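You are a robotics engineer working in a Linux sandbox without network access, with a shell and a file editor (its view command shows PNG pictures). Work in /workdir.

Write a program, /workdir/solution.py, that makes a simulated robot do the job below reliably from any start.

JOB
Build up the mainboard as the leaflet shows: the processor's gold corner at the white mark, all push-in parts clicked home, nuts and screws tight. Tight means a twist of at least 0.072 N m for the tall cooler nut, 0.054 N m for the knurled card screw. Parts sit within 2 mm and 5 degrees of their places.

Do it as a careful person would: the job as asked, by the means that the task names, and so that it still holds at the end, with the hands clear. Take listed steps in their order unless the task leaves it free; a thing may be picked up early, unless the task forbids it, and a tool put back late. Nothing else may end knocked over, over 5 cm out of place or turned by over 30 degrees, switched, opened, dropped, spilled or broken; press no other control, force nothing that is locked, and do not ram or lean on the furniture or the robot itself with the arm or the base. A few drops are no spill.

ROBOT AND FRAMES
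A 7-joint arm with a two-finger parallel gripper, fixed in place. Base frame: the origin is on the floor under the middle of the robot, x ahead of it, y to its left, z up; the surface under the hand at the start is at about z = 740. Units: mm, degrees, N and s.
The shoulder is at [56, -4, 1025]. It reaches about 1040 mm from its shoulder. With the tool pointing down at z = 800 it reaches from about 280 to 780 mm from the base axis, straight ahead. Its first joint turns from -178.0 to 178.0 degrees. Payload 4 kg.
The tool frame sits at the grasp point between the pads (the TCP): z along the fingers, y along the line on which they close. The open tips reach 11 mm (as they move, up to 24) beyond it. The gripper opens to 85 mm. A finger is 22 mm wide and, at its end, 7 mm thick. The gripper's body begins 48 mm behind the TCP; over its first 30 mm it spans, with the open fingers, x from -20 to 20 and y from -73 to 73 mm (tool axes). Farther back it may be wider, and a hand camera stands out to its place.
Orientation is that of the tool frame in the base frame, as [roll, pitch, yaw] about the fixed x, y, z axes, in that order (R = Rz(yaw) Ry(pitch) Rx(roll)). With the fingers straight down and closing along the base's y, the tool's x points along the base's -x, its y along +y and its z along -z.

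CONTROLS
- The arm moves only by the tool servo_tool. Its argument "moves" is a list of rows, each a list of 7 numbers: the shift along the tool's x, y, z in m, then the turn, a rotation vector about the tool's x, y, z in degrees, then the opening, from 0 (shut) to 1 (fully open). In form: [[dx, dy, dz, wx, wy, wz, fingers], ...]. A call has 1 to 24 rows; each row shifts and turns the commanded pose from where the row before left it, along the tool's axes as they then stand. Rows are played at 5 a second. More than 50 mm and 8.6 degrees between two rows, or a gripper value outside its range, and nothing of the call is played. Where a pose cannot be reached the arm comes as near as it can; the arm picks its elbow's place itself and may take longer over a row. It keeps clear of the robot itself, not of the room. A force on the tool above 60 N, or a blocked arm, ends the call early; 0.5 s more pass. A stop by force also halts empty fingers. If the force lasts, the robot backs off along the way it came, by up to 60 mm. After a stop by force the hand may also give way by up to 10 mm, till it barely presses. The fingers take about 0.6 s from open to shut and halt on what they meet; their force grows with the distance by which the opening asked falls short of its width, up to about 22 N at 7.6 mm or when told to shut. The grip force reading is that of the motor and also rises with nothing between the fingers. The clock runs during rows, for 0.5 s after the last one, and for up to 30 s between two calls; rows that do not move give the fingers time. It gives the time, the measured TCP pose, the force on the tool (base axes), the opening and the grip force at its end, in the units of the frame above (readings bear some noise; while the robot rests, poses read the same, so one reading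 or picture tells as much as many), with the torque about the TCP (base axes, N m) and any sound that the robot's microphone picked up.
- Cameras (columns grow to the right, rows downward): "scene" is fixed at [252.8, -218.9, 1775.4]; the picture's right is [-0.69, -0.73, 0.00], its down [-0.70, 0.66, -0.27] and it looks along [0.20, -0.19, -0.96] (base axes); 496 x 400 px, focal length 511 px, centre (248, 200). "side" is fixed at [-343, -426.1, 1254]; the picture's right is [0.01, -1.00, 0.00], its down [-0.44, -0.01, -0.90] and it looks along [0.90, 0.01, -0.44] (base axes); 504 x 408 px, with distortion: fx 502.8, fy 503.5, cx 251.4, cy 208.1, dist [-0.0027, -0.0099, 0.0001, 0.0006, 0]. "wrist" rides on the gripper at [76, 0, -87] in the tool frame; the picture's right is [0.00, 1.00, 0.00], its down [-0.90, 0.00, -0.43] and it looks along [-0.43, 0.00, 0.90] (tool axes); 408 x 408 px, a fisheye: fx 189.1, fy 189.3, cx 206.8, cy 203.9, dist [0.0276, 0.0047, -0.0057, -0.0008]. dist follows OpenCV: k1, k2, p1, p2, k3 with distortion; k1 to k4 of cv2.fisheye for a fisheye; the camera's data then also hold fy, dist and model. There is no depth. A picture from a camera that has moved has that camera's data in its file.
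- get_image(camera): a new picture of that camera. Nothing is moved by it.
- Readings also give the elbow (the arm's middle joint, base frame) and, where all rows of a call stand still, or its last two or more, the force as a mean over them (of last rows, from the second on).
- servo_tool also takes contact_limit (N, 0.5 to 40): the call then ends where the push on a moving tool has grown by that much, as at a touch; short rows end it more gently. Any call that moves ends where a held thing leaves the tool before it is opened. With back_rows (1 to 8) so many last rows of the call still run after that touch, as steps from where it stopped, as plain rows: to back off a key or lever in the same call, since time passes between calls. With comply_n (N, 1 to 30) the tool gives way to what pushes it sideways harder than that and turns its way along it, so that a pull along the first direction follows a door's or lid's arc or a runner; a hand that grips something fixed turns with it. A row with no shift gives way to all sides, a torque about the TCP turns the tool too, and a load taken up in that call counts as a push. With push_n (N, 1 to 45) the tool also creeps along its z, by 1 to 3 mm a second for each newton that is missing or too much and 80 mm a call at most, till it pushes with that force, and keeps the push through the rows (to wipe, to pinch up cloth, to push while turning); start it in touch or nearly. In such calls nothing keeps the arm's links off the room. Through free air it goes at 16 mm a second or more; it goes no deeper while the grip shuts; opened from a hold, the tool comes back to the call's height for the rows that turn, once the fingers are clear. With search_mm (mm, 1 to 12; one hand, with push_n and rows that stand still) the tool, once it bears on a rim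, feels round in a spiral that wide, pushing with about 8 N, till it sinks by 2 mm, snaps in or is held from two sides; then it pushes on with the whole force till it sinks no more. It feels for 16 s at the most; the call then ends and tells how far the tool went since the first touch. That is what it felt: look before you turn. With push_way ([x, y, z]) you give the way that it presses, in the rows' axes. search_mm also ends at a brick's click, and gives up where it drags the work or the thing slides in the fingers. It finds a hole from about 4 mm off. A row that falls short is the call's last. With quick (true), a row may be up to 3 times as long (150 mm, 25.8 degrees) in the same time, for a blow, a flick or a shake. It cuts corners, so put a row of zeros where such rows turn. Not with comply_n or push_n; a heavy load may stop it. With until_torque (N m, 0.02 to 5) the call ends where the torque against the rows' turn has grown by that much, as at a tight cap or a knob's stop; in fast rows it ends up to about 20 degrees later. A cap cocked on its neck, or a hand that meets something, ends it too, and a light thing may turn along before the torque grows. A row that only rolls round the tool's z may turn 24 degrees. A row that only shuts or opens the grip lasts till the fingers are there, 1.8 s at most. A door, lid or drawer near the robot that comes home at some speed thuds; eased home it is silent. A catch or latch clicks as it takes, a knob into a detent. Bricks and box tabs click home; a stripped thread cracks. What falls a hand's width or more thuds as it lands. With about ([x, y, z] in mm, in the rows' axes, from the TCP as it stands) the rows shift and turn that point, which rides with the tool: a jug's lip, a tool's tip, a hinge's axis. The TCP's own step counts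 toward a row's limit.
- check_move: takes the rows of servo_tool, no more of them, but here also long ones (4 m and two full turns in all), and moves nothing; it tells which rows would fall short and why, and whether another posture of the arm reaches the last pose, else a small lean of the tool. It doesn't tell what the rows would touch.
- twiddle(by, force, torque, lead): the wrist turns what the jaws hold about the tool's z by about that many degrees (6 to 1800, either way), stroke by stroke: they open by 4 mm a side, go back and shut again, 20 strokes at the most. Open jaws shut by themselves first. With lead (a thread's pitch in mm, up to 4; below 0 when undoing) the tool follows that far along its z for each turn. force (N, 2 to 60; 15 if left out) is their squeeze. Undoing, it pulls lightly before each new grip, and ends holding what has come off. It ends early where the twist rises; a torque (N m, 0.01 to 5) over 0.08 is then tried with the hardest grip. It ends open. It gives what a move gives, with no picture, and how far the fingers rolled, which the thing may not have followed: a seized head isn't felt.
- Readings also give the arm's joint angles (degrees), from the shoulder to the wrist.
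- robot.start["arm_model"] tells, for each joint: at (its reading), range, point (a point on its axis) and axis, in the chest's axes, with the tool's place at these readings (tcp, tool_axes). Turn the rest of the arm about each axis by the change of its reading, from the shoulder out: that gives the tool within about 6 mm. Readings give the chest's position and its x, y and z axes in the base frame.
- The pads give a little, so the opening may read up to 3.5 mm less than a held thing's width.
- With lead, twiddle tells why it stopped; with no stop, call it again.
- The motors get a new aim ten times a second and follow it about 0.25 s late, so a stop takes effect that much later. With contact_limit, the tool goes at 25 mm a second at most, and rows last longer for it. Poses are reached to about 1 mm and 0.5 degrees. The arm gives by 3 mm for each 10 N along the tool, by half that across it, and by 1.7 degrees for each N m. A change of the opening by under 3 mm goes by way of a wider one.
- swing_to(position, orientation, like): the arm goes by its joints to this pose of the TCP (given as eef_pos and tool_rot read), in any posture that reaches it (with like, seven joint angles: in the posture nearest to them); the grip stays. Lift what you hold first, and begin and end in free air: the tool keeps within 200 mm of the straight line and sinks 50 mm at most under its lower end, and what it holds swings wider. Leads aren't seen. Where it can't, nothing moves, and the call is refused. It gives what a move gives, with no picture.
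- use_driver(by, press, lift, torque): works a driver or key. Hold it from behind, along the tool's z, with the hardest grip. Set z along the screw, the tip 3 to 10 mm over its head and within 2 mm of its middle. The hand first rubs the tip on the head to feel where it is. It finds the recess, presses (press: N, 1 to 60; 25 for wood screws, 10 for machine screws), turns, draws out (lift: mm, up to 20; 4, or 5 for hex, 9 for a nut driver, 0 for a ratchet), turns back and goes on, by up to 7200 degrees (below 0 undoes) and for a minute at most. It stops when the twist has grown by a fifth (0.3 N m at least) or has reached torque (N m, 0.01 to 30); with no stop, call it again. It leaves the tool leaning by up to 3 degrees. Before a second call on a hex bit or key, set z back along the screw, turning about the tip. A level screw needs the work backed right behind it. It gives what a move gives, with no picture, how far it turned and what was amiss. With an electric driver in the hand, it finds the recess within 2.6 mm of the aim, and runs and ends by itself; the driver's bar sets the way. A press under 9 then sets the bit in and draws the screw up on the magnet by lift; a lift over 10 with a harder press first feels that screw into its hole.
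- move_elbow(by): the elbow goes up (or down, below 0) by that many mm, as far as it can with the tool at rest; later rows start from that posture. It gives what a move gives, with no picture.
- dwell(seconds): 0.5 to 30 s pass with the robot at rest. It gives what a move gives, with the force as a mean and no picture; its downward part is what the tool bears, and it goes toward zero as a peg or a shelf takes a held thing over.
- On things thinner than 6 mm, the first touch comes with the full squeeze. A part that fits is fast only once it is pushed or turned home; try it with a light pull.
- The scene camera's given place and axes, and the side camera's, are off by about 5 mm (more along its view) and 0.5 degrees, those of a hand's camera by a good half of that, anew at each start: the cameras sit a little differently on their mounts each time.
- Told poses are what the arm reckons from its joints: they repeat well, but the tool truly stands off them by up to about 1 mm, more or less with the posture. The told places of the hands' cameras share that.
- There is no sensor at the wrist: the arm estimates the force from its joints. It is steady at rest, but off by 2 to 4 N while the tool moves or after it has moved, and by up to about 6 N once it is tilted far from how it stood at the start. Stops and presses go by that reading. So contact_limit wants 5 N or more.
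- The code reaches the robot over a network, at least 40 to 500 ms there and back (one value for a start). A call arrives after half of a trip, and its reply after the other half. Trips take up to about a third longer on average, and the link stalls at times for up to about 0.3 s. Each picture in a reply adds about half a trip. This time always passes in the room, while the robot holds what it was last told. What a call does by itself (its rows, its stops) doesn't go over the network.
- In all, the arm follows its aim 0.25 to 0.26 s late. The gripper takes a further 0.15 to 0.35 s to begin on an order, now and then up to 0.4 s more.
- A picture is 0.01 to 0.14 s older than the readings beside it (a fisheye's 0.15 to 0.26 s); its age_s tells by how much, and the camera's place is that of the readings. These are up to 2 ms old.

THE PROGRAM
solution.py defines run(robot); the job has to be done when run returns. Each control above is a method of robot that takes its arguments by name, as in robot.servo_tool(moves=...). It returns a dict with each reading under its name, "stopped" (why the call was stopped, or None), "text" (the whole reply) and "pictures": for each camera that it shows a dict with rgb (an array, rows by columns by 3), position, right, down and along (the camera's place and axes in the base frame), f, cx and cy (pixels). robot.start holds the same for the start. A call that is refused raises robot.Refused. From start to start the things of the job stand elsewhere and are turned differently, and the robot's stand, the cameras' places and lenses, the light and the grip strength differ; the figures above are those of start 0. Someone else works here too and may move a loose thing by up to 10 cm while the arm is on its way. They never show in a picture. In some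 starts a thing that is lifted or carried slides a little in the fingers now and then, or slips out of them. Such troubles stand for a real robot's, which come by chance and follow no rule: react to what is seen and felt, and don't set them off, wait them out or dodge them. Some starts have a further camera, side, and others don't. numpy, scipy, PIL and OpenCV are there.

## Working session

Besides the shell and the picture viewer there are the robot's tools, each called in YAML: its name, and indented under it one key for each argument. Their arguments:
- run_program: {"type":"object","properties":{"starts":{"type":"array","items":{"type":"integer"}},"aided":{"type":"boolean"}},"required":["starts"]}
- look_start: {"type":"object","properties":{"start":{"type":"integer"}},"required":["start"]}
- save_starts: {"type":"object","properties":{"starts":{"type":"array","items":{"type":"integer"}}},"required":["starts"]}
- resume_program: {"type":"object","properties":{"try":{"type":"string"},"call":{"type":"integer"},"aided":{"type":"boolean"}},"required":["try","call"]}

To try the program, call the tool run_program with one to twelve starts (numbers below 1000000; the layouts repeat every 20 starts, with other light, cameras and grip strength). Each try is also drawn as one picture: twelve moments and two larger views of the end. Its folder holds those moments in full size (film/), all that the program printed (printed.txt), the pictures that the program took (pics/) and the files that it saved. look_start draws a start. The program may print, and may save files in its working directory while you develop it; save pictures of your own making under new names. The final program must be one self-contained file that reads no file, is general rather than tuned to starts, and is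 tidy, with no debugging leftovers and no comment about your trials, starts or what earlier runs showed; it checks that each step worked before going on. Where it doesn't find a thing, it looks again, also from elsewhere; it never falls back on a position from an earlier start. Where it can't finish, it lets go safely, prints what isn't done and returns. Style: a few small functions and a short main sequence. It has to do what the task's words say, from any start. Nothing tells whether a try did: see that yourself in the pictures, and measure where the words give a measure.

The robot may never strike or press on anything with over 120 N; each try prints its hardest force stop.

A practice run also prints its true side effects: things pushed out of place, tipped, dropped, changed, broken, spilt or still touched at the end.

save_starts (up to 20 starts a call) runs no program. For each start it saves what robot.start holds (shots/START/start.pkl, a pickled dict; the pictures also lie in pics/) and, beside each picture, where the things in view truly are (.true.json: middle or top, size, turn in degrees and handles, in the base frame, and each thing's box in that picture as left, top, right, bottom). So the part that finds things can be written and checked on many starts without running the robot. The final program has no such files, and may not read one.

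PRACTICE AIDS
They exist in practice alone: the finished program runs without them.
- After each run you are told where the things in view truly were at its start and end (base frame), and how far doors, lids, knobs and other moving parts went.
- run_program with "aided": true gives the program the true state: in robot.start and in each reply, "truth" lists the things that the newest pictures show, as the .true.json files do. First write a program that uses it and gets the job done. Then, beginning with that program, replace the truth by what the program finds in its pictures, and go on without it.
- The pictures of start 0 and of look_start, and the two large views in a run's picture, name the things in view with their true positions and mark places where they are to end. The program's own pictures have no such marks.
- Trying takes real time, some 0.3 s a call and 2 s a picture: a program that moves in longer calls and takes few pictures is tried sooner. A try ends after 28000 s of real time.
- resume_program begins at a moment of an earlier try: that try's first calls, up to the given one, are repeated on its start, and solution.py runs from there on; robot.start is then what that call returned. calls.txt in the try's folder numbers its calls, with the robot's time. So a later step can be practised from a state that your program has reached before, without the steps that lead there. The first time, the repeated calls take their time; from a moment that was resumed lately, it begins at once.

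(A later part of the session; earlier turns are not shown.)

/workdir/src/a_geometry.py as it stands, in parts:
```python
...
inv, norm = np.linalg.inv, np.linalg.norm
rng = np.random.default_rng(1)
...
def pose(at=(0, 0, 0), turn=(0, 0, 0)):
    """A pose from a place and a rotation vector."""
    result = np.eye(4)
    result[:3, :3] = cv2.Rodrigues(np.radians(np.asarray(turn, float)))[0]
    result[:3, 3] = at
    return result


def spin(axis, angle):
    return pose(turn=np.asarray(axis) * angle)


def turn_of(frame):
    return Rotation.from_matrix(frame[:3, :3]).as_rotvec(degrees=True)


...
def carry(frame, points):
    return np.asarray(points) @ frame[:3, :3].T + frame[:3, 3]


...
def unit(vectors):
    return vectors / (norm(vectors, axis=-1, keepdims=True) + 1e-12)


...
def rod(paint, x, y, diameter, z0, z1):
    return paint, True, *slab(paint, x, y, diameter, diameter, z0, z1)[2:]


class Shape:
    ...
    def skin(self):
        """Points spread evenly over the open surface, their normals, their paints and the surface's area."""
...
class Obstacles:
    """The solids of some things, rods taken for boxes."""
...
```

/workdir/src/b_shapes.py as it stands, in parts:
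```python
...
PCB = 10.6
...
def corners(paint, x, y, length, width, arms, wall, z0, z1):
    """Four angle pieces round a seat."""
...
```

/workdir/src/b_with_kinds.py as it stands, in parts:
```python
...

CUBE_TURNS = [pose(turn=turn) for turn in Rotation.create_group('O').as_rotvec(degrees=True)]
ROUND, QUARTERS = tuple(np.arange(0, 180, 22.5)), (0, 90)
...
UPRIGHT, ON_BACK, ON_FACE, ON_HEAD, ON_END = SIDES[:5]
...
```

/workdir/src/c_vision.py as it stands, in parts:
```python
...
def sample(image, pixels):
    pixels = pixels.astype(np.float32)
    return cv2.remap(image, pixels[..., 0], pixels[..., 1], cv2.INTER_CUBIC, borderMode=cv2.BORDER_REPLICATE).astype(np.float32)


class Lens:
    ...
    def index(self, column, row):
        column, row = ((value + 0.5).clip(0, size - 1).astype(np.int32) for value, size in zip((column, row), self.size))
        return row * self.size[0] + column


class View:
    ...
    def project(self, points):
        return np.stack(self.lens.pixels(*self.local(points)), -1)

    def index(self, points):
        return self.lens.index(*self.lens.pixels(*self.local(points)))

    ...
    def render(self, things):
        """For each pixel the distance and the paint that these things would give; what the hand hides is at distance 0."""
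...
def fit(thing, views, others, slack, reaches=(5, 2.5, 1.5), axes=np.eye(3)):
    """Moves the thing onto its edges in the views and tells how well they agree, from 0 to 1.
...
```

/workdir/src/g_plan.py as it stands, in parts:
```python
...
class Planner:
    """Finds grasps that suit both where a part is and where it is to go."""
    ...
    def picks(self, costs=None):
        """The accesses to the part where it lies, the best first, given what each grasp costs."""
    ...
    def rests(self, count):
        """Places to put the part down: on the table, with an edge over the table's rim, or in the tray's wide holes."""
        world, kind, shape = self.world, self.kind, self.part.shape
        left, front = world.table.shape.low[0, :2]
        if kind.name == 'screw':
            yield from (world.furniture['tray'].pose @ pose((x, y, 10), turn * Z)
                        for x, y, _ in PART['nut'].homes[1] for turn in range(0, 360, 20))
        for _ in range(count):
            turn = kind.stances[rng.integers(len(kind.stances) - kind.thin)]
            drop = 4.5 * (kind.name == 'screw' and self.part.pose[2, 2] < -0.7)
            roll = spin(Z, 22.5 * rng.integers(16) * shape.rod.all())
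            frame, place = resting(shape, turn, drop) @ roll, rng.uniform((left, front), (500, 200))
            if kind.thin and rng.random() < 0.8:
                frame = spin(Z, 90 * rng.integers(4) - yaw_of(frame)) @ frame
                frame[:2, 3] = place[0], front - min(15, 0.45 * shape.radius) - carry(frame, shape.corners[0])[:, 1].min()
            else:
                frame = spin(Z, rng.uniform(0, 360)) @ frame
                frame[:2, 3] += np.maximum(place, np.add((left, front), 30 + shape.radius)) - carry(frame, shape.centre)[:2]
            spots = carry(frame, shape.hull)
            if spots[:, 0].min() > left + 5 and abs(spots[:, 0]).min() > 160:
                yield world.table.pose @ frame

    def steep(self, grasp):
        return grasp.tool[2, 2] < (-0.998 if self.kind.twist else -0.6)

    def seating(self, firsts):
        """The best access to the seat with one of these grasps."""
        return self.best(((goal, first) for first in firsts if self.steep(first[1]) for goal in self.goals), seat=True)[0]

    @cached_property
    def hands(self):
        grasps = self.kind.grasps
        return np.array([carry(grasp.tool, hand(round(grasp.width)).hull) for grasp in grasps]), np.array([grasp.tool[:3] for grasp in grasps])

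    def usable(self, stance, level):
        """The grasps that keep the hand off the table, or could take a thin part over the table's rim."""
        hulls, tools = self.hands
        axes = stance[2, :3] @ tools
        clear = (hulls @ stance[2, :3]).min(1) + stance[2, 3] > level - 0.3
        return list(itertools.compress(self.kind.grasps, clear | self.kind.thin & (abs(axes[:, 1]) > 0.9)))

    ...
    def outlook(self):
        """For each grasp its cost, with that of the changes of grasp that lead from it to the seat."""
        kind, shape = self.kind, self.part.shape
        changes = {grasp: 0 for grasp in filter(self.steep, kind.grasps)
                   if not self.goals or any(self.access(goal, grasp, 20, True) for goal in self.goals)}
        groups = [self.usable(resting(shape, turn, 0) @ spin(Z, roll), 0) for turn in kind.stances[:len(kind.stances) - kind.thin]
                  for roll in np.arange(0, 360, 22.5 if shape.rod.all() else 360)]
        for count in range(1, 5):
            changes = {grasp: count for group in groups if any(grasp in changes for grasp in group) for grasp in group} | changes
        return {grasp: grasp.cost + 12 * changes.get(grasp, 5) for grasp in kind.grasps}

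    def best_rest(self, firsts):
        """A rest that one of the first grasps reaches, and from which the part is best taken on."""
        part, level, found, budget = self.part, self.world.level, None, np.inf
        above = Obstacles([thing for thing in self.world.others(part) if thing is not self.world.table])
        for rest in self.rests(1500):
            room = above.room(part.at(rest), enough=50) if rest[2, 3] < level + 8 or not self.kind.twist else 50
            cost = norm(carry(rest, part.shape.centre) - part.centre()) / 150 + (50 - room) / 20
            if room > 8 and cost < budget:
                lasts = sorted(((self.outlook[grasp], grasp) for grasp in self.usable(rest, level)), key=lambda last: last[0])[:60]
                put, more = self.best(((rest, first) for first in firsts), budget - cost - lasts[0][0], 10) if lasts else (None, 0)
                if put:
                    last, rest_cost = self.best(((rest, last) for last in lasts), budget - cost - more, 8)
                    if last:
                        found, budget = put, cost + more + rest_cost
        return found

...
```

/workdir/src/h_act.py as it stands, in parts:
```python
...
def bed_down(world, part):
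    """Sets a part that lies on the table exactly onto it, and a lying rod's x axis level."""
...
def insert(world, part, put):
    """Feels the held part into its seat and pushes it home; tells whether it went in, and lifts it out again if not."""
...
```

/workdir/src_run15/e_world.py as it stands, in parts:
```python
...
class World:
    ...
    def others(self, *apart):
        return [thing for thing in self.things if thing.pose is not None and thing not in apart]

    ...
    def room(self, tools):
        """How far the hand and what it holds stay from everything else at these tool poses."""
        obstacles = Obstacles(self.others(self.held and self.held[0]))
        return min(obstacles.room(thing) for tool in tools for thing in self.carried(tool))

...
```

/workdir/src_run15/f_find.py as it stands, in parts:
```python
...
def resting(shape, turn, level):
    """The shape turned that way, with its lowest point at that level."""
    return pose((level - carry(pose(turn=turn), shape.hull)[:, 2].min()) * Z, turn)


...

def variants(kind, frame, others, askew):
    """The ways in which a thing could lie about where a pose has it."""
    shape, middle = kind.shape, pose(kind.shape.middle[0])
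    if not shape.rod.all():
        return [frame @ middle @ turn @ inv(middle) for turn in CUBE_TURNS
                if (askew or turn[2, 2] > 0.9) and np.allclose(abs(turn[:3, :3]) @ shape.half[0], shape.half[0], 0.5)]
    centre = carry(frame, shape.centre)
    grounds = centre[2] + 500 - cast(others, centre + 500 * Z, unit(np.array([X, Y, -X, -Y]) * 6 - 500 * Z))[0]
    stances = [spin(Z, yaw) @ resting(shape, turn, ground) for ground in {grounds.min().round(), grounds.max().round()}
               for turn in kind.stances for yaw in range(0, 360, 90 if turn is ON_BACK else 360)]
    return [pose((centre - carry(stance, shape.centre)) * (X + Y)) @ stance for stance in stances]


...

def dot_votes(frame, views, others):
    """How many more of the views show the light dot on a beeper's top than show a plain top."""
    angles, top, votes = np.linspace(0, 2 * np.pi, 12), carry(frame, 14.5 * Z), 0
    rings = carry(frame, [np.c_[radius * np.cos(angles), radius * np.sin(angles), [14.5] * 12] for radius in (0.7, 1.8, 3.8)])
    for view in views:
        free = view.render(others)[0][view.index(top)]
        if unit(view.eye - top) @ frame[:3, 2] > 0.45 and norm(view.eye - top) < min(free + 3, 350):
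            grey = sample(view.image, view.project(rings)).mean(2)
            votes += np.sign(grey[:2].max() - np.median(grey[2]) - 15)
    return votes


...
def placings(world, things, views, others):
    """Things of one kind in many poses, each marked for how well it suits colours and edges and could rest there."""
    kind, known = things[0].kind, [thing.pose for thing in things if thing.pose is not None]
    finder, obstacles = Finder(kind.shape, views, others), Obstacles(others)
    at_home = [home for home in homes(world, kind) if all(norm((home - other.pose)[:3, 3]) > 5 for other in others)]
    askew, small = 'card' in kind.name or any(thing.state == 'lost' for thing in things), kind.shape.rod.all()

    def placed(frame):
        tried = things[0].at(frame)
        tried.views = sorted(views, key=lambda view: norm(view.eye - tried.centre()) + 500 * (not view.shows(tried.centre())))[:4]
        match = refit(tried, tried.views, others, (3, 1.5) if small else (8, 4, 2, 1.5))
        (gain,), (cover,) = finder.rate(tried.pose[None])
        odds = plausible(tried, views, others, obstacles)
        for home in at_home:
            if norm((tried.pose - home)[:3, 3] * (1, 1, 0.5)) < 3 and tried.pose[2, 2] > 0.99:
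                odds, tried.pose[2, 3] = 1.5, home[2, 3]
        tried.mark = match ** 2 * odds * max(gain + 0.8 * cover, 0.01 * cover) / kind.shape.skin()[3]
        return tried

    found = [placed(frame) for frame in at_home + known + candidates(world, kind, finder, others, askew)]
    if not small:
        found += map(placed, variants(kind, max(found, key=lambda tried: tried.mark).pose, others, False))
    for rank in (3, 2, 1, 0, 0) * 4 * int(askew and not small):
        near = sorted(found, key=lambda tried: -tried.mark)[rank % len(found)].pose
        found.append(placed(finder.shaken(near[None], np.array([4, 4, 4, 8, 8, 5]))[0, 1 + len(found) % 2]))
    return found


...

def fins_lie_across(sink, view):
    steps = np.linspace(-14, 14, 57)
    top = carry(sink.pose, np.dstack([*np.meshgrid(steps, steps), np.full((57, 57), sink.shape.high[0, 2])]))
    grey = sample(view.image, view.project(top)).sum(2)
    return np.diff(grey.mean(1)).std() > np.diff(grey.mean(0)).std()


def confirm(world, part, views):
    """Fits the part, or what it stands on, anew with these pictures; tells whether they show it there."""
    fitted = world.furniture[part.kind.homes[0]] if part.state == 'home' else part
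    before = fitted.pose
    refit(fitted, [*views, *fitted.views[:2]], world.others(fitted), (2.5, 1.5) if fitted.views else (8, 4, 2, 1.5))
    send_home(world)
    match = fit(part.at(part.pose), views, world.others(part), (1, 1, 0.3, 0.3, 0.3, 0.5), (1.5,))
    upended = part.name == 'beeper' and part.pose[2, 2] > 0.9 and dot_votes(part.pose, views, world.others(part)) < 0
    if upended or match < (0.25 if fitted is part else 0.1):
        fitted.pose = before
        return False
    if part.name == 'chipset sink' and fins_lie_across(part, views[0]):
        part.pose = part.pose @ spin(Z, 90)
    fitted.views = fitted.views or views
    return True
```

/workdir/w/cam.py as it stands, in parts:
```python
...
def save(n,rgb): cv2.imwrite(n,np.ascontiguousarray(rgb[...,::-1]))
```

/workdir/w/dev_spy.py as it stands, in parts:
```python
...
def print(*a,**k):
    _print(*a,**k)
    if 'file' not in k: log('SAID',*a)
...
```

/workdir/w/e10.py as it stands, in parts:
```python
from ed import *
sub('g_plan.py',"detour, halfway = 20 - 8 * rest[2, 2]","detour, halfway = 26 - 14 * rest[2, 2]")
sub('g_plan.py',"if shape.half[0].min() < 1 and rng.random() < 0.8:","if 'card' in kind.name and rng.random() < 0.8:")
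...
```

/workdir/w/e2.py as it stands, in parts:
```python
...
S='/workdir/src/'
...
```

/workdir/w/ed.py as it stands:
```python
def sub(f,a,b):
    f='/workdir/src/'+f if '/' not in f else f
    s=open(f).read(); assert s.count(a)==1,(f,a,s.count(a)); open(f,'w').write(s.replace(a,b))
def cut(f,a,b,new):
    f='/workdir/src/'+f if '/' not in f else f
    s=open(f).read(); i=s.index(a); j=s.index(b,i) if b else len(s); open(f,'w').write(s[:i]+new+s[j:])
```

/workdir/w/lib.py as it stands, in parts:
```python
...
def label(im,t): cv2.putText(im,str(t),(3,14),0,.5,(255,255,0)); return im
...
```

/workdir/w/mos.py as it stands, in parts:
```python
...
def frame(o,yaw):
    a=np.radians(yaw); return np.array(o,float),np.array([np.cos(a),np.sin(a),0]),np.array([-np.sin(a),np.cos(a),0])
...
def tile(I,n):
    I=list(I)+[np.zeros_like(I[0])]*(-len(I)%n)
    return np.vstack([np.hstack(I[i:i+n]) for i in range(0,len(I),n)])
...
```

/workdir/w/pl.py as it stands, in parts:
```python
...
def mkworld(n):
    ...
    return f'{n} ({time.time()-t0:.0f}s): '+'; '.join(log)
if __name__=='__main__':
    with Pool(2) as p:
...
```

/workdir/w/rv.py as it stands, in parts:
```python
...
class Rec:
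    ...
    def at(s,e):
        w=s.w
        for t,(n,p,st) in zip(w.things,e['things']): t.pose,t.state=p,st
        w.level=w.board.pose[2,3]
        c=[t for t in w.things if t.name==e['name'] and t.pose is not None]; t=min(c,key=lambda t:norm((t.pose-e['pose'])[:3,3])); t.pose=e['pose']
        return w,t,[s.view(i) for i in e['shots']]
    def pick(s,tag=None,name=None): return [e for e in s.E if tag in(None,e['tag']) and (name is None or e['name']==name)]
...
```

```bash
cd /workdir/w; export OMP_NUM_THREADS=1 OPENBLAS_NUM_THREADS=1; python3 - <<'E'
from ed import *
cut('g_plan.py','    def usable(','    @cached_property\n    def outlook','''    def usable(self, stance, level, at_rim):
        """The grasps that keep the hand off the table, or could take a thin part by its faces over the table's rim."""
        hulls, tools = self.hands
        clear = (hulls @ stance[2, :3]).min(1) + stance[2, 3] > level - 0.3
        return list(itertools.compress(self.kind.grasps, clear | at_rim & (abs(tools[:, :, 1] @ stance[2, :3]) > 0.9)))

''')
sub('g_plan.py',"@ spin(Z, roll), 0) for turn in kind.stances[:len(kind.stances) - kind.thin]\n                  for roll","@ spin(Z, roll), 0, kind.thin)\n                  for turn in kind.stances[:len(kind.stances) - kind.thin] for roll")
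sub('g_plan.py',"        for rest in self.rests(1500):","        for rest, at_rim in self.rests(1500):")
sub('g_plan.py',"self.usable(rest, level))","self.usable(rest, level, at_rim))")
sub('g_plan.py',"""            yield from (world.furniture['tray'].pose @ pose((x, y, 10), turn * Z)
""","""            yield from ((world.furniture['tray'].pose @ pose((x, y, 10), turn * Z), False)
""")
sub('g_plan.py',"""            if kind.thin and rng.random() < 0.8:
""","""            at_rim = kind.thin and rng.random() < 0.8
            if at_rim:
""")
sub('g_plan.py',"yield world.table.pose @ frame\n","yield world.table.pose @ frame, at_rim\n")
E
grep -n "thin" ../src/*.py; time python3 pl.py 13 15 1 0 9
```

```text
../src/a_geometry.py:3:Every thing is described by a few boxes and rods. These shapes are found in the hand camera's pictures by colour,
../src/a_geometry.py:4:fitted to the edges there, and used again to choose grasps that touch nothing else. Lengths are in mm, angles in
../src/a_geometry.py:194:    """The solids of some things, rods taken for boxes."""
../src/a_geometry.py:196:    def __init__(self, things):
../src/a_geometry.py:197:        self.middle = np.vstack([carry(thing.pose, thing.shape.middle) for thing in things])
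../src/a_geometry.py:198:        self.half = np.vstack([thing.shape.half for thing in things])
../src/a_geometry.py:199:        self.owner = np.repeat(things, [len(thing.shape.half) for thing in things])
../src/a_geometry.py:200:        self.axes = np.vstack([np.tile(thing.pose[:3, :3].T, (len(thing.shape.half), 1, 1)) for thing in things])
../src/a_geometry.py:202:    def gaps(self, thing, way=np.zeros(3), enough=25.0):
../src/a_geometry.py:203:        """How far a thing stays from each solid while it moves along `way`; below zero they overlap."""
../src/a_geometry.py:204:        turn, sweep, half = self.axes @ thing.pose[:3, :3], self.axes @ way / 2, thing.shape.half
../src/a_geometry.py:205:        offset = self.axes @ (carry(thing.pose, thing.shape.middle) + way / 2 - self.middle[:, None]).transpose(0, 2, 1)
../src/a_geometry.py:216:    def room(self, thing, way=np.zeros(3), enough=25.0):
../src/a_geometry.py:217:        return self.gaps(thing, way, enough).min()
../src/a_geometry.py:220:def cast(things, eye, rays):
../src/a_geometry.py:221:    """For each ray the distance to what it meets first, and that solid's paint (-1 for nothing)."""
../src/a_geometry.py:223:    for thing in things:
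../src/a_geometry.py:224:        offset = thing.centre() - eye
../src/a_geometry.py:225:        aimed = np.flatnonzero(offset @ offset - np.maximum(rays @ offset, 0) ** 2 < thing.shape.radius ** 2)
../src/a_geometry.py:226:        for near in np.array_split(aimed, len(aimed) * len(thing.shape.rod) // 100000 + 1) if len(aimed) else ():
../src/a_geometry.py:227:            reach, solid = thing.shape.cast(carry(inv(thing.pose), eye), rays[near] @ thing.pose[:3, :3])
../src/a_geometry.py:229:            distance[near[first]], paint[near[first]] = reach[first], thing.shape.paint[solid[first]]
../src/b_shapes.py:1:# ---------------------------------------------------------------- what the things look like
../src/b_with_kinds.py:1:# ---------------------------------------------------------------- how the things are held, and where they go
../src/b_with_kinds.py:26:    """Grasps of a lying card by two edges or by something on it, from either face and also aslant."""
../src/b_with_kinds.py:62:    """What is known about one kind of thing.
../src/b_with_kinds.py:66:    way first; a thin part is never put down in the last of them. homes: its places on the tray or rack. click: the push that latches it. middle: the x at which a finger
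../src/b_with_kinds.py:82:        self.thin = 0.5 < self.shape.half[0].min() < 2
../src/c_vision.py:8:    """For each colour code and paint, the log odds that this paint shows that colour, against just anything."""
../src/c_vision.py:88:    def layer(self, thing):
../src/c_vision.py:89:        """The pixels that a thing covers, with their distances and paints."""
../src/c_vision.py:90:        key = thing.shape, thing.pose.tobytes()
../src/c_vision.py:92:            distance, paint = cast([thing], self.eye, self.lens.rays @ self.pose[:3, :3].T)
../src/c_vision.py:97:    def render(self, things):
../src/c_vision.py:98:        """For each pixel the distance and the paint that these things would give; what the hand hides is at distance 0."""
../src/c_vision.py:99:        scene = [(thing.shape, thing.pose.tobytes()) for thing in things]
../src/c_vision.py:103:            for where, distance, paints in map(self.layer, things):
../src/c_vision.py:108:    def meets(self, thing, others, rays):
../src/c_vision.py:110:        (depth, paint), (distance, own), where = self.render(others), cast([thing], self.eye, rays), self.index(self.eye + rays)
../src/c_vision.py:111:        front = distance < np.where(thing.shape is PADS, 1e4, depth[where] + distance / 100)
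../src/c_vision.py:114:    def evidence(self, paints, things):
../src/c_vision.py:115:        """For each pixel the distance to these things, and how much better each paint would account for its colour.
../src/c_vision.py:118:        depth, paint = self.render(things)
../src/c_vision.py:127:def white_balance(views, things):
../src/c_vision.py:129:    wood = np.vstack([view.rgb.reshape(-1, 3)[view.render(things)[1] == list(PAINTS).index('wood')] for view in views])
../src/c_vision.py:226:    """Points on a thing's edges in one view, with the edges that the picture shows across each of them."""
../src/c_vision.py:245:def find_edges(view, thing, others, reach):
../src/c_vision.py:246:    """Searches the picture across the thing's visible edges, up to `reach` pixels either way."""
../src/c_vision.py:247:    rows = thing.shape.edges(carry(inv(thing.pose), view.eye))
../src/c_vision.py:248:    points, solid = carry(thing.pose, rows[:, :3]), rows[:, 6].astype(int)
../src/c_vision.py:250:    sideways = np.cross(rays, rows[:, 3:6] @ thing.pose[:3, :3].T)
../src/c_vision.py:252:    seen[seen] = view.meets(thing, others, rays[seen])[0] > distance[seen] - 0.4
../src/c_vision.py:254:    (near, before), (far, after) = (view.meets(thing, others, unit(rays + s * sideways / view.lens.focal[0])) for s in (-0.8, 0.8))
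../src/c_vision.py:286:def agreement(thing, views, others):
../src/c_vision.py:287:    """How well the thing's edges, as it lies, match those in the views: from 0 to 1."""
../src/c_vision.py:288:    weights = np.concatenate([find_edges(view, thing, others, 1.5).match(np.zeros(1), 0.7)[1] for view in views])
../src/c_vision.py:292:def fit(thing, views, others, slack, reaches=(5, 2.5, 1.5), axes=np.eye(3)):
../src/c_vision.py:293:    """Moves the thing onto its edges in the views and tells how well they agree, from 0 to 1.
../src/c_vision.py:299:        edges, centre = [find_edges(view, thing, others, reach) for view in views], thing.centre()
../src/c_vision.py:303:        thing.pose = pose(centre + change[:3], change[3:]) @ pose(-centre) @ thing.pose
../src/d_arm.py:131:    def within_reach(self, tool):
../src/e_world.py:4:    """The arm, and what is known about the things round it."""
../src/e_world.py:13:        self.things = [self.board, self.table, self.leaflet, Thing('floor', FLOOR, np.eye(4)), *self.furniture.values(), *self.parts]
../src/e_world.py:16:        return [thing for thing in self.things if thing.pose is not None and thing not in apart]
../src/e_world.py:24:        """How far the hand and what it holds stay from everything else at these tool poses."""
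../src/e_world.py:26:        return min(obstacles.room(thing) for tool in tools for thing in self.carried(tool))
../src/e_world.py:30:        lowest = min(carry(thing.pose, thing.shape.hull)[:, 2].min() for thing in self.carried(tool))
../src/e_world.py:31:        return self.arm.within_reach(pose(max(self.level + height - lowest, 0) * Z) @ tool)
../src/e_world.py:76:        while self.room([self.arm.within_reach(tool)]) < 20:
../src/e_world.py:78:        self.travel(self.arm.within_reach(tool))
../src/e_world.py:84:    def look_closely(self, thing):
../src/e_world.py:85:        point = thing.centre()
../src/e_world.py:86:        return [self.look(point, self.bearing(point) + turn, 135 + thing.shape.radius / 2, -32) for turn in (-75, 75)]
../src/f_find.py:1:# ---------------------------------------------------------------- finding the things
../src/f_find.py:26:def refit(thing, views, others, reaches):
../src/f_find.py:27:    """Fits a thing that rests on something; a flat one stays flat."""
../src/f_find.py:28:    tilt = 4 if 'card' in thing.name or abs(thing.pose[2, 2]) < 0.999 else 0.3
../src/f_find.py:29:    return fit(thing, views, others, (3, 3, 3 if thing.kind.seats else 0.1, tilt, tilt, 4), reaches)
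../src/f_find.py:33:    """The ways in which a thing could lie about where a pose has it."""
../src/f_find.py:46:    """The poses of a thing that suit the colours best, at a few places."""
../src/f_find.py:72:def plausible(thing, views, others, obstacles):
../src/f_find.py:73:    """From 0 to 1, whether the thing could rest as it is, and whether a beeper has its dot at the right end."""
../src/f_find.py:74:    odds = (1 - 0.3 * (thing.pose[2, 2] < 0.9)) / (1 + (obstacles.room(thing, enough=10) / min(thing.shape.radius / 4, 6)) ** 2)
../src/f_find.py:75:    if thing.name == 'beeper':
../src/f_find.py:76:        top, bottom = (dot_votes(thing.pose @ end, views, others) for end in (np.eye(4), pose(14.5 * Z, ON_HEAD)))
../src/f_find.py:81:def placings(world, things, views, others):
../src/f_find.py:83:    kind, known = things[0].kind, [thing.pose for thing in things if thing.pose is not None]
../src/f_find.py:86:    askew, small = 'card' in kind.name or any(thing.state == 'lost' for thing in things), kind.shape.rod.all()
../src/f_find.py:89:        tried = things[0].at(frame)
../src/f_find.py:109:def search(world, things, views):
../src/f_find.py:110:    """Shares the best poses out among things that look alike, no two at one place."""
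../src/f_find.py:111:    others, found = world.others(*things), []
../src/f_find.py:112:    for name in dict.fromkeys(thing.name for thing in things):
../src/f_find.py:113:        found += placings(world, [thing for thing in things if thing.name == name], views, others)
../src/f_find.py:115:    marks, best = np.zeros((len(things), len(found))), {}
../src/f_find.py:118:        for n in np.flatnonzero([thing.kind is tried.kind for thing in things]):
../src/f_find.py:121:        tried = best.get((n, place), things[n])
../src/f_find.py:122:        things[n].pose, things[n].views, things[n].mark = tried.pose, tried.views, tried.mark
../src/f_find.py:126:    """Looks closely at each of these things and searches again while any is in doubt; gives the views with the new ones."""
../src/f_find.py:140:    for thing in list(world.furniture.values()) * 2:
../src/f_find.py:141:        search(world, [thing], views)
../src/f_find.py:156:    """Finds the board, the table and all things on it."""
../src/g_plan.py:26:        self.movable = np.array([thing.state not in ('', 'seated') and thing not in fixed for thing in self.obstacles.owner])
../src/g_plan.py:30:    def rising(self, thing):
../src/g_plan.py:31:        return self.obstacles.gaps(thing, 150 * Z, 6)
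../src/g_plan.py:77:                (self.obstacles.gaps(thing.at(change @ thing.pose), way, 2) >= limit).all() for thing, limit in limits)
../src/g_plan.py:122:            turn = kind.stances[rng.integers(len(kind.stances) - kind.thin)]
../src/g_plan.py:126:            at_rim = kind.thin and rng.random() < 0.8
../src/g_plan.py:150:        """The grasps that keep the hand off the table, or could take a thin part by its faces over the table's rim."""
../src/g_plan.py:161:        groups = [self.usable(resting(shape, turn, 0) @ spin(Z, roll), 0, kind.thin)
../src/g_plan.py:162:                  for turn in kind.stances[:len(kind.stances) - kind.thin] for roll in np.arange(0, 360, 22.5 if shape.rod.all() else 360)]
../src/g_plan.py:170:        above = Obstacles([thing for thing in self.world.others(part) if thing is not self.world.table])
../src/h_act.py:55:    world.travel(arm.within_reach(pose(30 * Z - pick.way) @ pick.tool))
../src/h_act.py:103:        world.travel(arm.within_reach(pose((height + 20) * Z) @ put.frame @ inv(world.held[1])))
13 (25s): [beep blocked by grap]; [grap blocked by netw]; netw>434,-208 c1+0+1; grap>432,4 c0+0+0; grap>478,-208 c0+0+0
15 (19s): [coin blocked by grap]; grap>-287,-212 c1+0+2; grap>397,-212 c1+0+0 t4; scre>230,-136 c1+1+2
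1 (20s): beep>168,5 c1+2+2 t2; [fan blocked by netw]; netw>-335,-210 c0+0+1 t2; [netw blocked by grap]; grap>245,-209 c0+2+0; scre>342,-178 c1+3+2 t2; scre>439,-133 c0+1+2
0 (24s): [beep blocked by netw]; netw>437,-208 c0+0+1; scre>485,-80 c1+1+2
9 (15s): memo>seat c5+4+1; netw>216,-208 c0+1+3 slide; grap>245,-208 c1+0+2 t3
real	0m59.170s
user	1m49.850s
sys	0m0.178s
```

```bash
cd /workdir/w; export OMP_NUM_THREADS=1 OPENBLAS_NUM_THREADS=1; time python3 t5.py | cut -c1-330
```

```text
start81 reg U1:34/48 s1:26/25 s1:26/5 D1:34/-63 | chi U0:42/63 D0:42/-84 D1:42/-89 U1:42/-92 | pro U1:37/52 D1:18/-85
start82 reg U1:43/62 s1:30/37 s1:30/23 D1:43/-61 | chi U1:51/77 D1:51/-88 U0:51/-90 D0:51/-93 | pro U1:44/77 D1:22/-92 | reg s1:48/69 U1:38/58 s1:48/21 D1:38/-83 | reg D1:49/-21 s1:19/-83 s1:19/-96 U1:49/-153
start92 reg U1:44/63 s1:28/53 s1:27/15 D1:44/-70 | chi U0:47/72 D0:47/-89 D1:47/-92 U1:47/-93 | pro U1:39/57 D1:21/-75 | reg U1:45/58 s1:22/37 s1:22/1 D1:47/-86
start95 reg U1:32/63 s1:21/46 s1:21/27 D1:31/-73 | chi U1:51/61 D1:51/-85 D0:51/-88 U0:51/-92 | pro U1:43/62 D1:24/-89 | reg U1:48/57 s1:31/25 s1:31/-1 D1:49/-86 | reg U1:42/53 s1:26/28 s1:26/-1 D1:42/-85
start98 reg U1:28/39 s1:15/27 s1:16/-3 D1:28/-67 | chi U1:48/58 D1:48/-84 D0:48/-85 U0:48/-98 | pro U1:29/31 D1:16/-70 | reg U1:30/19 s1:18/8 s1:20/-21 D1:30/-65
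start99 reg U1:24/28 s1:23/26 s1:23/-4 D1:24/-45 | chi D1:33/0 U1:33/0 U0:33/0 D0:33/0 | pro U1:32/27 D1:19/-72
start72 
start73 
start74 
start75 
start76 
start77 
start78 
start79 
real	0m11.945s
user	0m19.834s
sys	0m1.421s
```

```bash
cd /workdir/w; export OMP_NUM_THREADS=1 OPENBLAS_NUM_THREADS=1; python3 - <<'E'
from ed import *
sub('b_with_kinds.py',"CUBE_TURNS = [pose(turn=turn) for turn in Rotation.create_group('O').as_rotvec(degrees=True)]","CUBE_TURNS = [pose(turn=turn) for turn in sorted(Rotation.create_group('O').as_rotvec(degrees=True), key=norm)]")
cut('f_find.py','def variants(','    centre = carry(frame, shape.centre)\n    grounds','''def turned_over(shape, frame, askew):
    """The pose itself and those that fill about the same space: turned about the thing's z or, if askew, about any axis."""
    middle, half, bottom = pose(shape.middle[0]), shape.half[0], shape.corners[0]
    frames = [frame @ middle @ turn @ inv(middle) for turn in CUBE_TURNS
              if (askew or turn[2, 2] > 0.9) and np.allclose(abs(turn[:3, :3]) @ half, half, 0.6)]
    return [pose((carry(frame, bottom).min(0) - carry(other, bottom).min(0)) * Z) @ other for other in frames]


def variants(kind, frame, others, askew):
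    """The ways in which a thing could lie about where a pose has it."""
    shape = kind.shape
    if not shape.rod.all():
        return turned_over(shape, frame, askew)
''')
cut('f_find.py','def dot_votes(','def placings(','''def colours_at(points, normals, views, others, reach):
    """For each view near enough to show details, the colours at groups of points and how squarely it sees each group."""
    for view in views:
        rays = view.eye - points[:, 0]
        shown = norm(rays, axis=1) < np.minimum(view.render(others)[0][view.index(points[:, 0])] + 3, reach)
        yield sample(view.image, view.project(points)), shown * np.maximum((unit(rays) * normals).sum(1) - 0.35, 0)


def dot_votes(frame, views, others):
    """How many more of the views show the light dot on a beeper's top than show a plain top."""
    rings = [carry(spin(Z, angle), (radius, 0, 14.5)) for radius in (0.7, 1.8, 3.8) for angle in range(0, 360, 30)]
    votes = 0
    for colours, weight in colours_at(carry(frame, [rings]), frame[:3, 2], views, others, 350):
        grey = colours[0].mean(1)
        votes += (weight[0] > 0.1) * np.sign(grey[:24].max() - np.median(grey[24:]) - 15)
    return votes


def gold_lead(frame, views, others):
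    """From -1 to 1, how much yellower the processor's gold corner looks than the yellowest of the other three."""
    spots = [[carry(spin(Z, angle), (x, y, 4.8)) for x in (-13, -11.5) for y in (-13, -11.5)] for angle in range(0, 360, 90)]
    yellow = sum(weight * (colours @ (1, 0, -1) / (colours.sum(2) + 60)).mean(1)
                 for colours, weight in colours_at(carry(frame, spots), frame[:3, 2], views, others, 350))
    return (yellow[0] - yellow[1:].max()) / (np.ptp(yellow) + 0.01)


def fin_score(sink, views, others):
    """From -1 to 1, whether a heat sink is striped just where its fins should be: over its base, one after another along x."""
    points, normals = sink.shape.skin()[:2]
    inner = (abs(points - sink.shape.middle[0]) < sink.shape.half[0] - 2.5 + 2.6 * abs(normals)).all(1)
    points, normals = points[inner], normals[inner]
    ribbed, gain, total = (points[:, 2] > 6) & (normals[:, 0] == 0), 0, 1e-9
    crosses = carry(sink.pose, points[:, None] + 1.55 * np.array([0 * X, X, Y, Z, -X, -Y, -Z]))
    for colours, weight in colours_at(crosses, normals @ sink.pose[:3, :3].T, views, others, 260):
        grey = colours.sum(2)
        stripes = abs(2 * grey[:, :1] - grey[:, 1:4] - grey[:, 4:]) / (4 * grey.mean(1, keepdims=True) + 60) * (normals == 0)
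        gain += weight @ (ribbed * (2 * stripes[:, 0] - 0.05) - stripes.max(1))
        total += weight @ (stripes.max(1) + 0.025)
    return gain / total


def telltales(thing, views, others):
    """From 0 to 1, whether the details that tell a thing's sides apart are seen where they belong."""
    if thing.name == 'beeper':
        top, bottom = (dot_votes(thing.pose @ end, views, others) for end in (np.eye(4), pose(14.5 * Z, ON_HEAD)))
        return 1 if top > 0 else 0.4 if top == 0 and bottom <= 0 else 0.15
    if thing.name == 'processor':
        return np.exp(gold_lead(thing.pose, views, others) - 0.7)
    return np.exp(fin_score(thing, views, others) - 0.5) if 'sink' in thing.name else 1


def plausible(thing, views, others, obstacles):
    """From 0 to 1, whether the thing could rest as it is and shows the right side."""
    loose = obstacles.room(thing, enough=10) / min(thing.shape.radius / 4, 6)
    return (1 - 0.3 * (thing.pose[2, 2] < 0.9)) / (1 + loose ** 2) * telltales(thing, views, others)


''')
sub('f_find.py',"variants(kind, max(found, key=lambda tried: tried.mark).pose, others, False))","turned_over(kind.shape, max(found, key=lambda tried: tried.mark).pose, askew))")
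cut('f_find.py','def fins_lie_across(','def confirm(','')
cut('f_find.py',"    match = fit(part.at(part.pose), views, world.others(part), (1, 1, 0.3",None,'''    others = world.others(part)
    match = fit(part.at(part.pose), views, others, (1, 1, 0.3, 0.3, 0.3, 0.5), (1.5,))
    if part.name in ('processor', 'chipset sink') and fitted is part:
        part.pose = max(turned_over(part.shape, part.pose, False), key=lambda frame: telltales(part.at(frame), views, others))
    if match < (0.25 if fitted is part else 0.1) or telltales(part, views, others) < 0.35:
        fitted.pose = before
        return False
    fitted.views = fitted.views or views
    return True


''')
E
tail -c 200 ../src/e_world.py | cat -A | tail -4
cat > /tmp/tt.py <<'E'
import sys; sys.path.insert(0,'/workdir/w')
from rv import *
from multiprocessing import Pool
def go(run):
    R=Rec(run); out=[]
    for e in R.E:
        if e['name'] in('processor','beeper','chipset sink','regulator sink','processor sink') and e['tag'] in('confirm','sits','again'):
            w,t,V=R.at(e); V=V[-4:]; o=w.others(t)
            vs=turned_over(t.shape,t.pose,False) if t.name in('processor','chipset sink') else [t.pose]
            out.append(f"{e['tag'][0]}.{t.name[:4]}{'S'*('r sink' in t.name)}:"+'/'.join('%.0f'%(100*telltales(t.at(f),V,o)) for f in vs))
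    return run+' '+' '.join(out)
with Pool(2,maxtasksperchild=1) as p:
    for r in p.imap(go,['start%d'%n for n in (81,82,92,95,98,99)]): print(r[:900])
E
python3 /tmp/tt.py
```

```text
rld.leaflet.pose = world.board.pose @ pose(grid.reshape(-1, 3)[place], yaw * Z) @ spin(X, -28.4)$
    fit(world.leaflet, views, world.others(world.leaflet), (20, 10, 0.1, 0.05, 0.05, 3), (12, 6, 3))$
$
$
start81 c.proc:122/20/20/19 a.proc:128/19/19/19 c.proc:124/20/20/20 s.proc:130/19/19/19 c.beep:40 c.beep:15 a.beep:40 c.beep:40 c.beep:40 c.beep:100 c.beep:100 c.beep:100
start82 c.proc:125/20/20/20 s.proc:129/19/19/19 c.beep:100 c.reguS:120 a.reguS:72 c.reguS:17 a.reguS:13 c.reguS:13 a.reguS:17 c.reguS:14 a.reguS:13 c.reguS:13 a.reguS:16 c.reguS:14 a.reguS:16 c.reguS:14 a.reguS:17 c.reguS:14
start92 c.proc:125/20/20/20 s.proc:127/19/19/19 c.beep:100 a.reguS:106 c.reguS:101 c.chip:111/22/22/110 c.chip:112/23/22/111 c.procS:107 s.procS:120
start95 c.proc:120/21/20/19 s.proc:129/19/19/19 c.beep:100 c.reguS:92 a.reguS:55 c.reguS:53 a.reguS:57 a.reguS:58 a.reguS:58 a.reguS:72 a.reguS:58 a.reguS:59
start98 c.proc:121/20/20/20 a.proc:128/19/19/19 c.proc:118/21/21/21 s.proc:127/19/19/19 c.beep:100 c.reguS:57 a.reguS:73 c.reguS:57 c.chip:76/21/22/76 c.procS:99 s.procS:91
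start99 c.proc:119/21/20/19 a.proc:25/86/29/27 c.proc:20/123/20/20 c.proc:19/125/19/20 c.proc:19/123/20/20 s.proc:19/126/19/20 a.proc:132/19/19/19 c.proc:121/20/20/20 a.proc:132/19/19/19 c.proc:121/19/20/20 a.proc:131/19/19/19 c.proc:121/20/20/20 a.proc:131/19/19/19 c.proc:121/20/20/20 a.proc:132/19/19/19 c.proc:122/19/20/19 a.proc:131/19/19/19 c.proc:120/20/20/21
```

```bash
cd /workdir/runs; for d in 011_* 012_* 015_*; do f=$d/log.txt; [ -f $f ] && awk -v d=$d '/^PLAN/{p=$0; n++} /left the tool/{print d, "pick#" n, substr(p,1,150); print "      ", substr($0,1,110)}' $f; done; for d in 015_*; do echo -n "$d: $(grep -c ^PLAN $d/log.txt) plans $(grep -c ^DONE $d/log.txt) done; "; done
```

```text
011_start24 pick#17 PLAN fan [-324.    30.1    7.7] up [0.0, -0.0, 1.0] -> seat cost 0.0+0.4+0.4 w49.4 z [0.0, -0.0, -1.0] legs 0 [] cpu 0
          #621 t1341 swing_to 0  [-193.9   51.3   99.8] F [-1.7 -1.   0.9] w 0.0 j3 -18 stopped: the held thing left 
012_start40 pick#2 PLAN network card [ -15.1 -142.5   19.6] up [-0.02, 1.0, 0.07] -> [ 438.7 -209.9    8.2] cost 1.0+0.3+0.3 w16.1 z [0.02, 0.07, -1.0] out 0 [] cpu 1
          #96 t200 servo_tool 2  [ -36.2 -140.3   93.4] F [-2.2  1.8 -0.1] Tz -0.01 w 0.0 j3 -24 stopped in row 2: th
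012_start40 pick#3 PLAN network card [ -15.1 -142.2   22.2] up [-0.04, 1.0, 0.06] -> [ 439.3 -209.9    8.2] cost 1.0+0.3+0.3 w16.1 z [0.04, 0.06, -1.0] out 0 [] cpu 1
          #156 t314 servo_tool 24  [ -35.1 -139.9   92.6] F [-2.1  0.4 -1.4] Tz 0.05 w 0.0 j3 -17 stopped in row 4: t
012_start40 pick#4 PLAN network card [ -13.4 -139.1   24.3] up [-0.06, 1.0, 0.03] -> [ 440.2 -209.9    8.2] cost 1.0+0.3+0.3 w16.1 z [0.06, 0.04, -1.0] out 0 [] cpu 1
          #212 t418 servo_tool 2  [ -36.5 -137.2   93.4] F [-3.3  1.1 -1. ] Tz 0.05 w 0.0 j3 -39 stopped in row 2: th
012_start40 pick#5 PLAN network card [ -12.4 -137.7   24.4] up [-0.07, 1.0, 0.04] -> [ 439.  -209.9    8.2] cost 1.0+0.3+0.3 w16.1 z [0.06, 0.04, -1.0] out 0 [] cpu 1
          #270 t529 servo_tool 2  [ -35.6 -137.9   93. ] F [-2.7  1.6 -0.5] Tz 0.08 w 0.0 j3 -39 stopped in row 2: th
012_start40 pick#6 PLAN network card [ -12.  -137.2   24.5] up [-0.07, 1.0, 0.04] -> [ 442.6 -209.9    8.2] cost 1.0+0.3+0.3 w16.1 z [0.07, 0.05, -1.0] out 0 [] cpu 2
          #329 t643 servo_tool 2  [ -34.4 -137.2   95.8] F [-1.2 -0.6 -1.7] Tz -0.16 w 0.0 j3 -19 stopped in row 2: t
012_start40 pick#11 PLAN network card [ -11.6 -136.4   24.9] up [-0.07, 1.0, 0.05] -> [ 440.1 -209.9    8.2] cost 1.0+0.3+0.3 w16.1 z [0.06, 0.05, -1.0] out 0 [] cpu 2
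          #497 t992 servo_tool 2  [ -34.6 -137.2   93.5] F [-3.   1.9 -1. ] Tz 0.07 w 0.0 j3 -38 stopped in row 2: th
012_start41 pick#12 PLAN screw [ 330.6 -177.9    6.4] up [0.0, 1.0, 0.01] -> [ 410.6 -180.3   11. ] cost 1.8+0.9+1.5 w12.8 z [-0.05, -0.24, -0.97] out 0 [] cpu 7
          #393 t950 swing_to 0  [ 389.6 -182.2  174.4] F [ 1.8  0.7 -1.5] Tz -0.38 w 0.0 j3 4 heard: thud | stopped: 
012_start49 pick#8 PLAN graphics card [-311.4 -213.9    8.6] up [0.02, -1.0, 0.03] -> seat cost 2.0+1.1+0.6 w12.8 z [0.5, 0.87, -0.04] out 0 [] cpu 0
          #285 t502 servo_tool 14  [-48.6  43.  123. ] F [-2.   0.5  0.5] Tz -0.19 w 0.0 j3 13 stopped in row 11: the
012_start50 pick#4 PLAN graphics card [-123.4  112.    29.5] up [0.13, -0.78, 0.62] -> [ 352.8 -211.3    7.7] cost 11.5+1.6+1.5 w58.9 z [-0.3, 0.12, -0.95] out 22 [] cpu
          #141 t272 servo_tool 1 {'contact_limit': 20} [-139.7   94.    40.9] F [2.9 1.  2.3] Tz 0.23 w 54.0 j3 3 sto
012_start50 pick#19 PLAN graphics card [-108.4  114.    39.9] up [0.19, -0.75, 0.63] -> [ 306.8 -211.3    7.7] cost 4.5+1.2+2.3 w64.5 z [-0.06, 0.65, -0.75] out 9 [] cpu 
          #804 t1419 servo_tool 2 {'contact_limit': 20} [-171.9   60.4   56.5] F [-0.1 -1.6 -0.9] Tz 0.3 w 14.8 j3 -1
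012_start50 pick#22 PLAN graphics card [-126.3  110.4   29.7] up [0.13, -0.77, 0.62] -> [ 356.7 -211.3    7.7] cost 11.5+1.7+1.5 w58.9 z [-0.31, 0.11, -0.94] out 15 [] cp
          #949 t1668 servo_tool 2  [-180.    18.    91.5] F [-0.9  0.7  2.5] Tz -0.11 w 0.0 j3 13 stopped in row 2: t
015_start81 pick#7 PLAN coin cell [243.8 -30.9  22.4] up [0.0, -0.0, 1.0] -> seat cost 0.0+0.4+2.3 w20.0 z [0.0, -0.0, -1.0] out 0 [] cpu 0
          #427 t981 servo_tool 13  [ -97.6 -105.7   63.5] F [-0.4 -0.6  0.5] Tz 0.02 w 0.0 j3 -3 stopped in row 13: t
015_start82 pick#6 PLAN regulator sink [-175.9 -187.4   11.5] up [0.01, -0.01, 1.0] -> seat cost 0.6+0.3+0.5 w14.0 z [-0.17, -0.13, -0.98] out 0 [] cpu 0
          #241 t529 servo_tool 20  [39.5 69.9 84.3] F [-0.5 -1.2 -0.2] Tz -0.2 w 0.0 j3 -18 stopped in row 20: the he
015_start92 pick#2 PLAN graphics card [27.8 11.6 38.9] up [-0.02, -0.63, 0.78] -> [ 444.2 -211.2    7.7] cost 8.7+4.5+0.3 w53.3 z [0.47, 0.48, -0.74] out 0 [] cpu 2
          #162 t326 swing_to 0  [ 408.7 -211.6   59.6] F [-2.  -0.8  2.5] Tz -0.12 w 0.0 j3 5 stopped: the held thing
015_start95 pick#6 PLAN regulator sink [  80.3 -168.7   11.1] up [-0.0, 0.01, 1.0] -> seat cost 0.0+0.3+0.5 w14.0 z [0.0, -0.01, -1.0] out 0 [] cpu 0
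          #306 t612 servo_tool 8  [52.2 80.6 69.8] F [-0.4  0.5  0.6] Tz 0.02 w 0.0 j3 6 stopped in row 8: the held t
015_start80: 0 plans 0 done; 015_start81: 7 plans 2 done; 015_start82: 13 plans 3 done; 015_start83: 0 plans 0 done; 015_start86: 0 plans 0 done; 015_start89: 0 plans 0 done; 015_start90: 5 plans 0 done; 015_start92: 21 plans 16 done; 015_start95: 7 plans 3 done; 015_start97: 0 plans 0 done; 015_start98: 26 plans 16 done; 015_start99: 12 plans 0 done; 
```

```bash
cd /workdir/w; export OMP_NUM_THREADS=1 OPENBLAS_NUM_THREADS=1; cat > c9.py <<'E'
from rv import *
R=Rec(sys.argv[1]); S=R.pick('stock'); print([(len(e['shots'])) for e in S],[(e['name'],e['shots'][0],e['shots'][-1]) for e in R.pick('again')])
w,_,_=R.at(S[0]); first=[R.view(i) for i in range(1,15)]
e=R.pick('again')[int(sys.argv[2])]; w,t,V=R.at(e)
ims=[]
for v in V:
    b=min(first,key=lambda b:norm(b.pose-v.pose)); 
    if norm((b.pose-v.pose)[:3,3])>8: continue
    depth=v.render(w.others(t))[0]; rays=np.zeros((len(depth),3)); rays[w.lens.free]=w.lens.rays@v.pose[:3,:3].T
    pts=(v.eye+rays*depth[:,None].clip(1,3000)).reshape(*v.rgb.shape[:2],3)
    old=sample(b.image,b.project(pts)); k=np.ones((3,3),np.uint8); new=v.image.astype(np.float32)
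    d=np.maximum(new-cv2.dilate(old,k),cv2.erode(old,k)-new).max(2)*(depth>0).reshape(v.rgb.shape[:2])
    im=(v.image*.6).astype(np.uint8); im[d>6]=(0,90,255); im[d>12]=(255,0,0); ims.append(label(im,'%.1f mm %.1f'%(norm((b.pose-v.pose)[:3,3]),norm(turn_of(b.pose@inv(v.pose))))))
save('t.png',tile(ims[:2]+ims[3:5]+ims[-4:],4))
E
python3 c9.py start81 -1
```

```text
[37, 59, 113, 144, 173, 207, 236, 265] [('processor', 38, 58), ('beeper', 67, 71), ('coin cell', 84, 112), ('coin cell', 113, 143), ('coin cell', 144, 172), ('coin cell', 173, 177), ('coin cell', 178, 206), ('coin cell', 207, 235), ('coin cell', 236, 264)]
```

View /workdir/w/t.png

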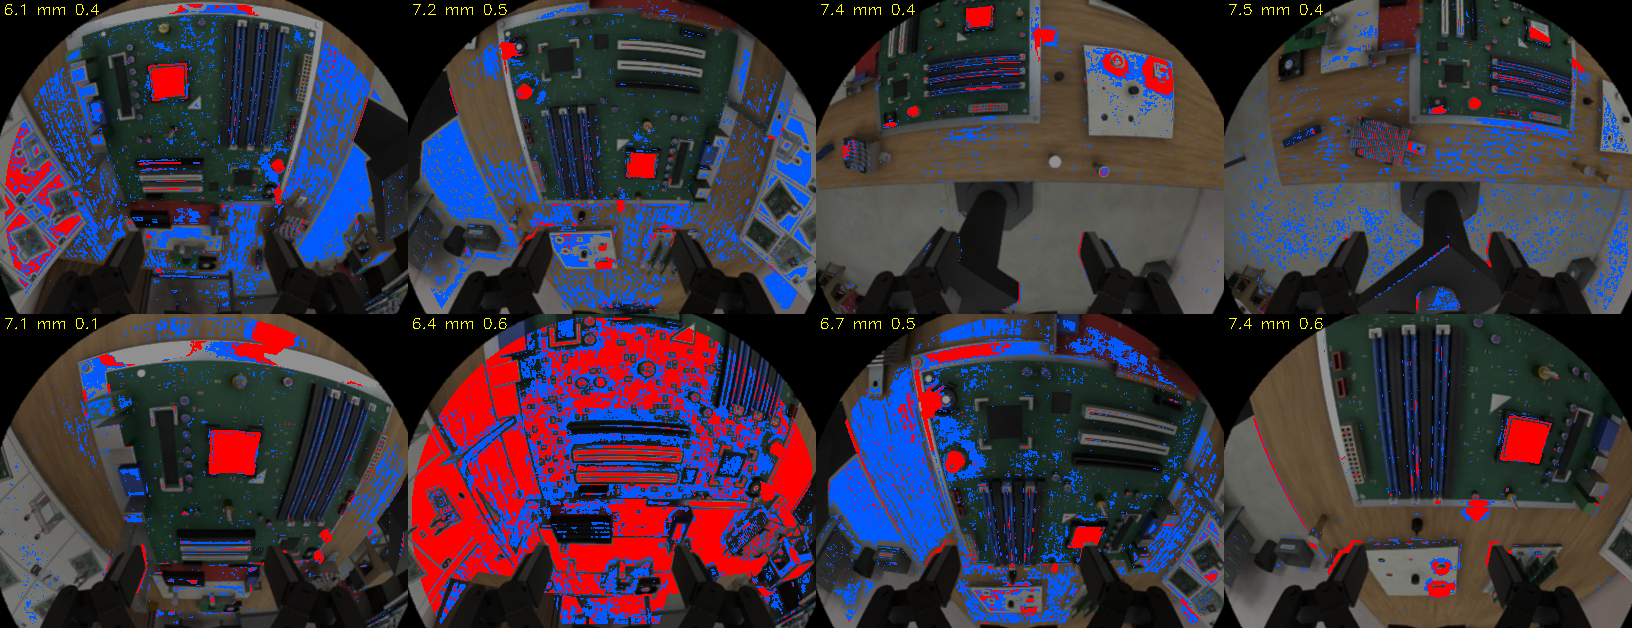

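```bash
cd /workdir/w; export OMP_NUM_THREADS=1 OPENBLAS_NUM_THREADS=1; cat > pl3.py <<'E'
"""parts lying at random on the PCB: is there a grasp?"""
from pl import *
def prepared(n,name):
    w=mkworld(n); p=[p for p in w.parts if p.name==name][0]
    for q in w.parts:
        if q is p: break
        x,y,z,yaw=q.kind.seats[[o for o in w.parts if o.kind is q.kind].index(q)]; q.pose=w.board.pose@P(x,y,z,yaw); q.state='seated'
    return w,p
def go(a):
    name,turn=a; w,p=prepared(5,name); r=np.random.default_rng(1); O=Obstacles([t for t in w.others(p) if t.state in('','seated')]); bad=[]; N=40; k=0; bl=0
    while k<N:
        f=spin(Z,r.uniform(0,360))@resting(p.shape,turn,PCB+.05); f[:2,3]=r.uniform(-120,120,2); p.pose=w.board.pose@f
        if Obstacles(w.others(p)).room(p)<-.1: continue
        k+=1; p.state='loose'; bed_down(w,p); P_=Planner(w,p).picks()
        if not P_: bad.append(f[:2,3].round().astype(int).tolist())
    return f'{name} {turn}: {len(bad)}/{N} {bad[:6]}'
if __name__=='__main__':
    with Pool(2) as p:
        for r in p.imap(go,[('coin cell',UPRIGHT),('coin cell',ON_BACK),('beeper',ON_BACK),('beeper',UPRIGHT),('screw',ON_BACK),('screw',ON_HEAD),('nut',ON_BACK),('processor',UPRIGHT),('chipset sink',ON_HEAD),('regulator sink',ON_BACK)]): print(r,flush=True)
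E
time python3 pl3.py
```

```text
coin cell (0, 0, 0): 22/40 [[-22, 12], [-81, 113], [90, -7], [93, 38], [37, -17], [-26, 114]]
coin cell (90, 0, 0): 7/40 [[-81, 113], [-25, 106], [7, 27], [-82, 108], [-104, 111], [-91, 112]]
beeper (90, 0, 0): 22/40 [[-22, 12], [-81, 113], [-58, 82], [3, 61], [93, 38], [37, -17]]
beeper (0, 0, 0): 0/40 []
screw (90, 0, 0): 35/40 [[-45, -18], [-81, 113], [-58, 82], [3, 61], [90, -7], [-19, 21]]
screw (180, 0, 0): 33/40 [[-22, 12], [-81, 113], [7, -10], [3, 61], [90, -7], [-57, -19]]
nut (90, 0, 0): 25/40 [[-81, 113], [3, 61], [-77, -25], [37, -17], [-26, 114], [-82, 108]]
processor (0, 0, 0): 34/40 [[-81, 113], [117, 62], [-82, 108], [-104, 111], [-91, 112], [-70, 118]]
chipset sink (180, 0, 0): 18/40 [[-25, 106], [-82, 108], [-91, 112], [-70, 118], [-55, 117], [-73, 116]]
regulator sink (90, 0, 0): 7/40 [[-82, 108], [-80, 104], [-113, 114], [-43, 93], [-95, 117], [-93, 119]]
real	0m33.393s
user	1m1.474s
sys	0m0.247s
```

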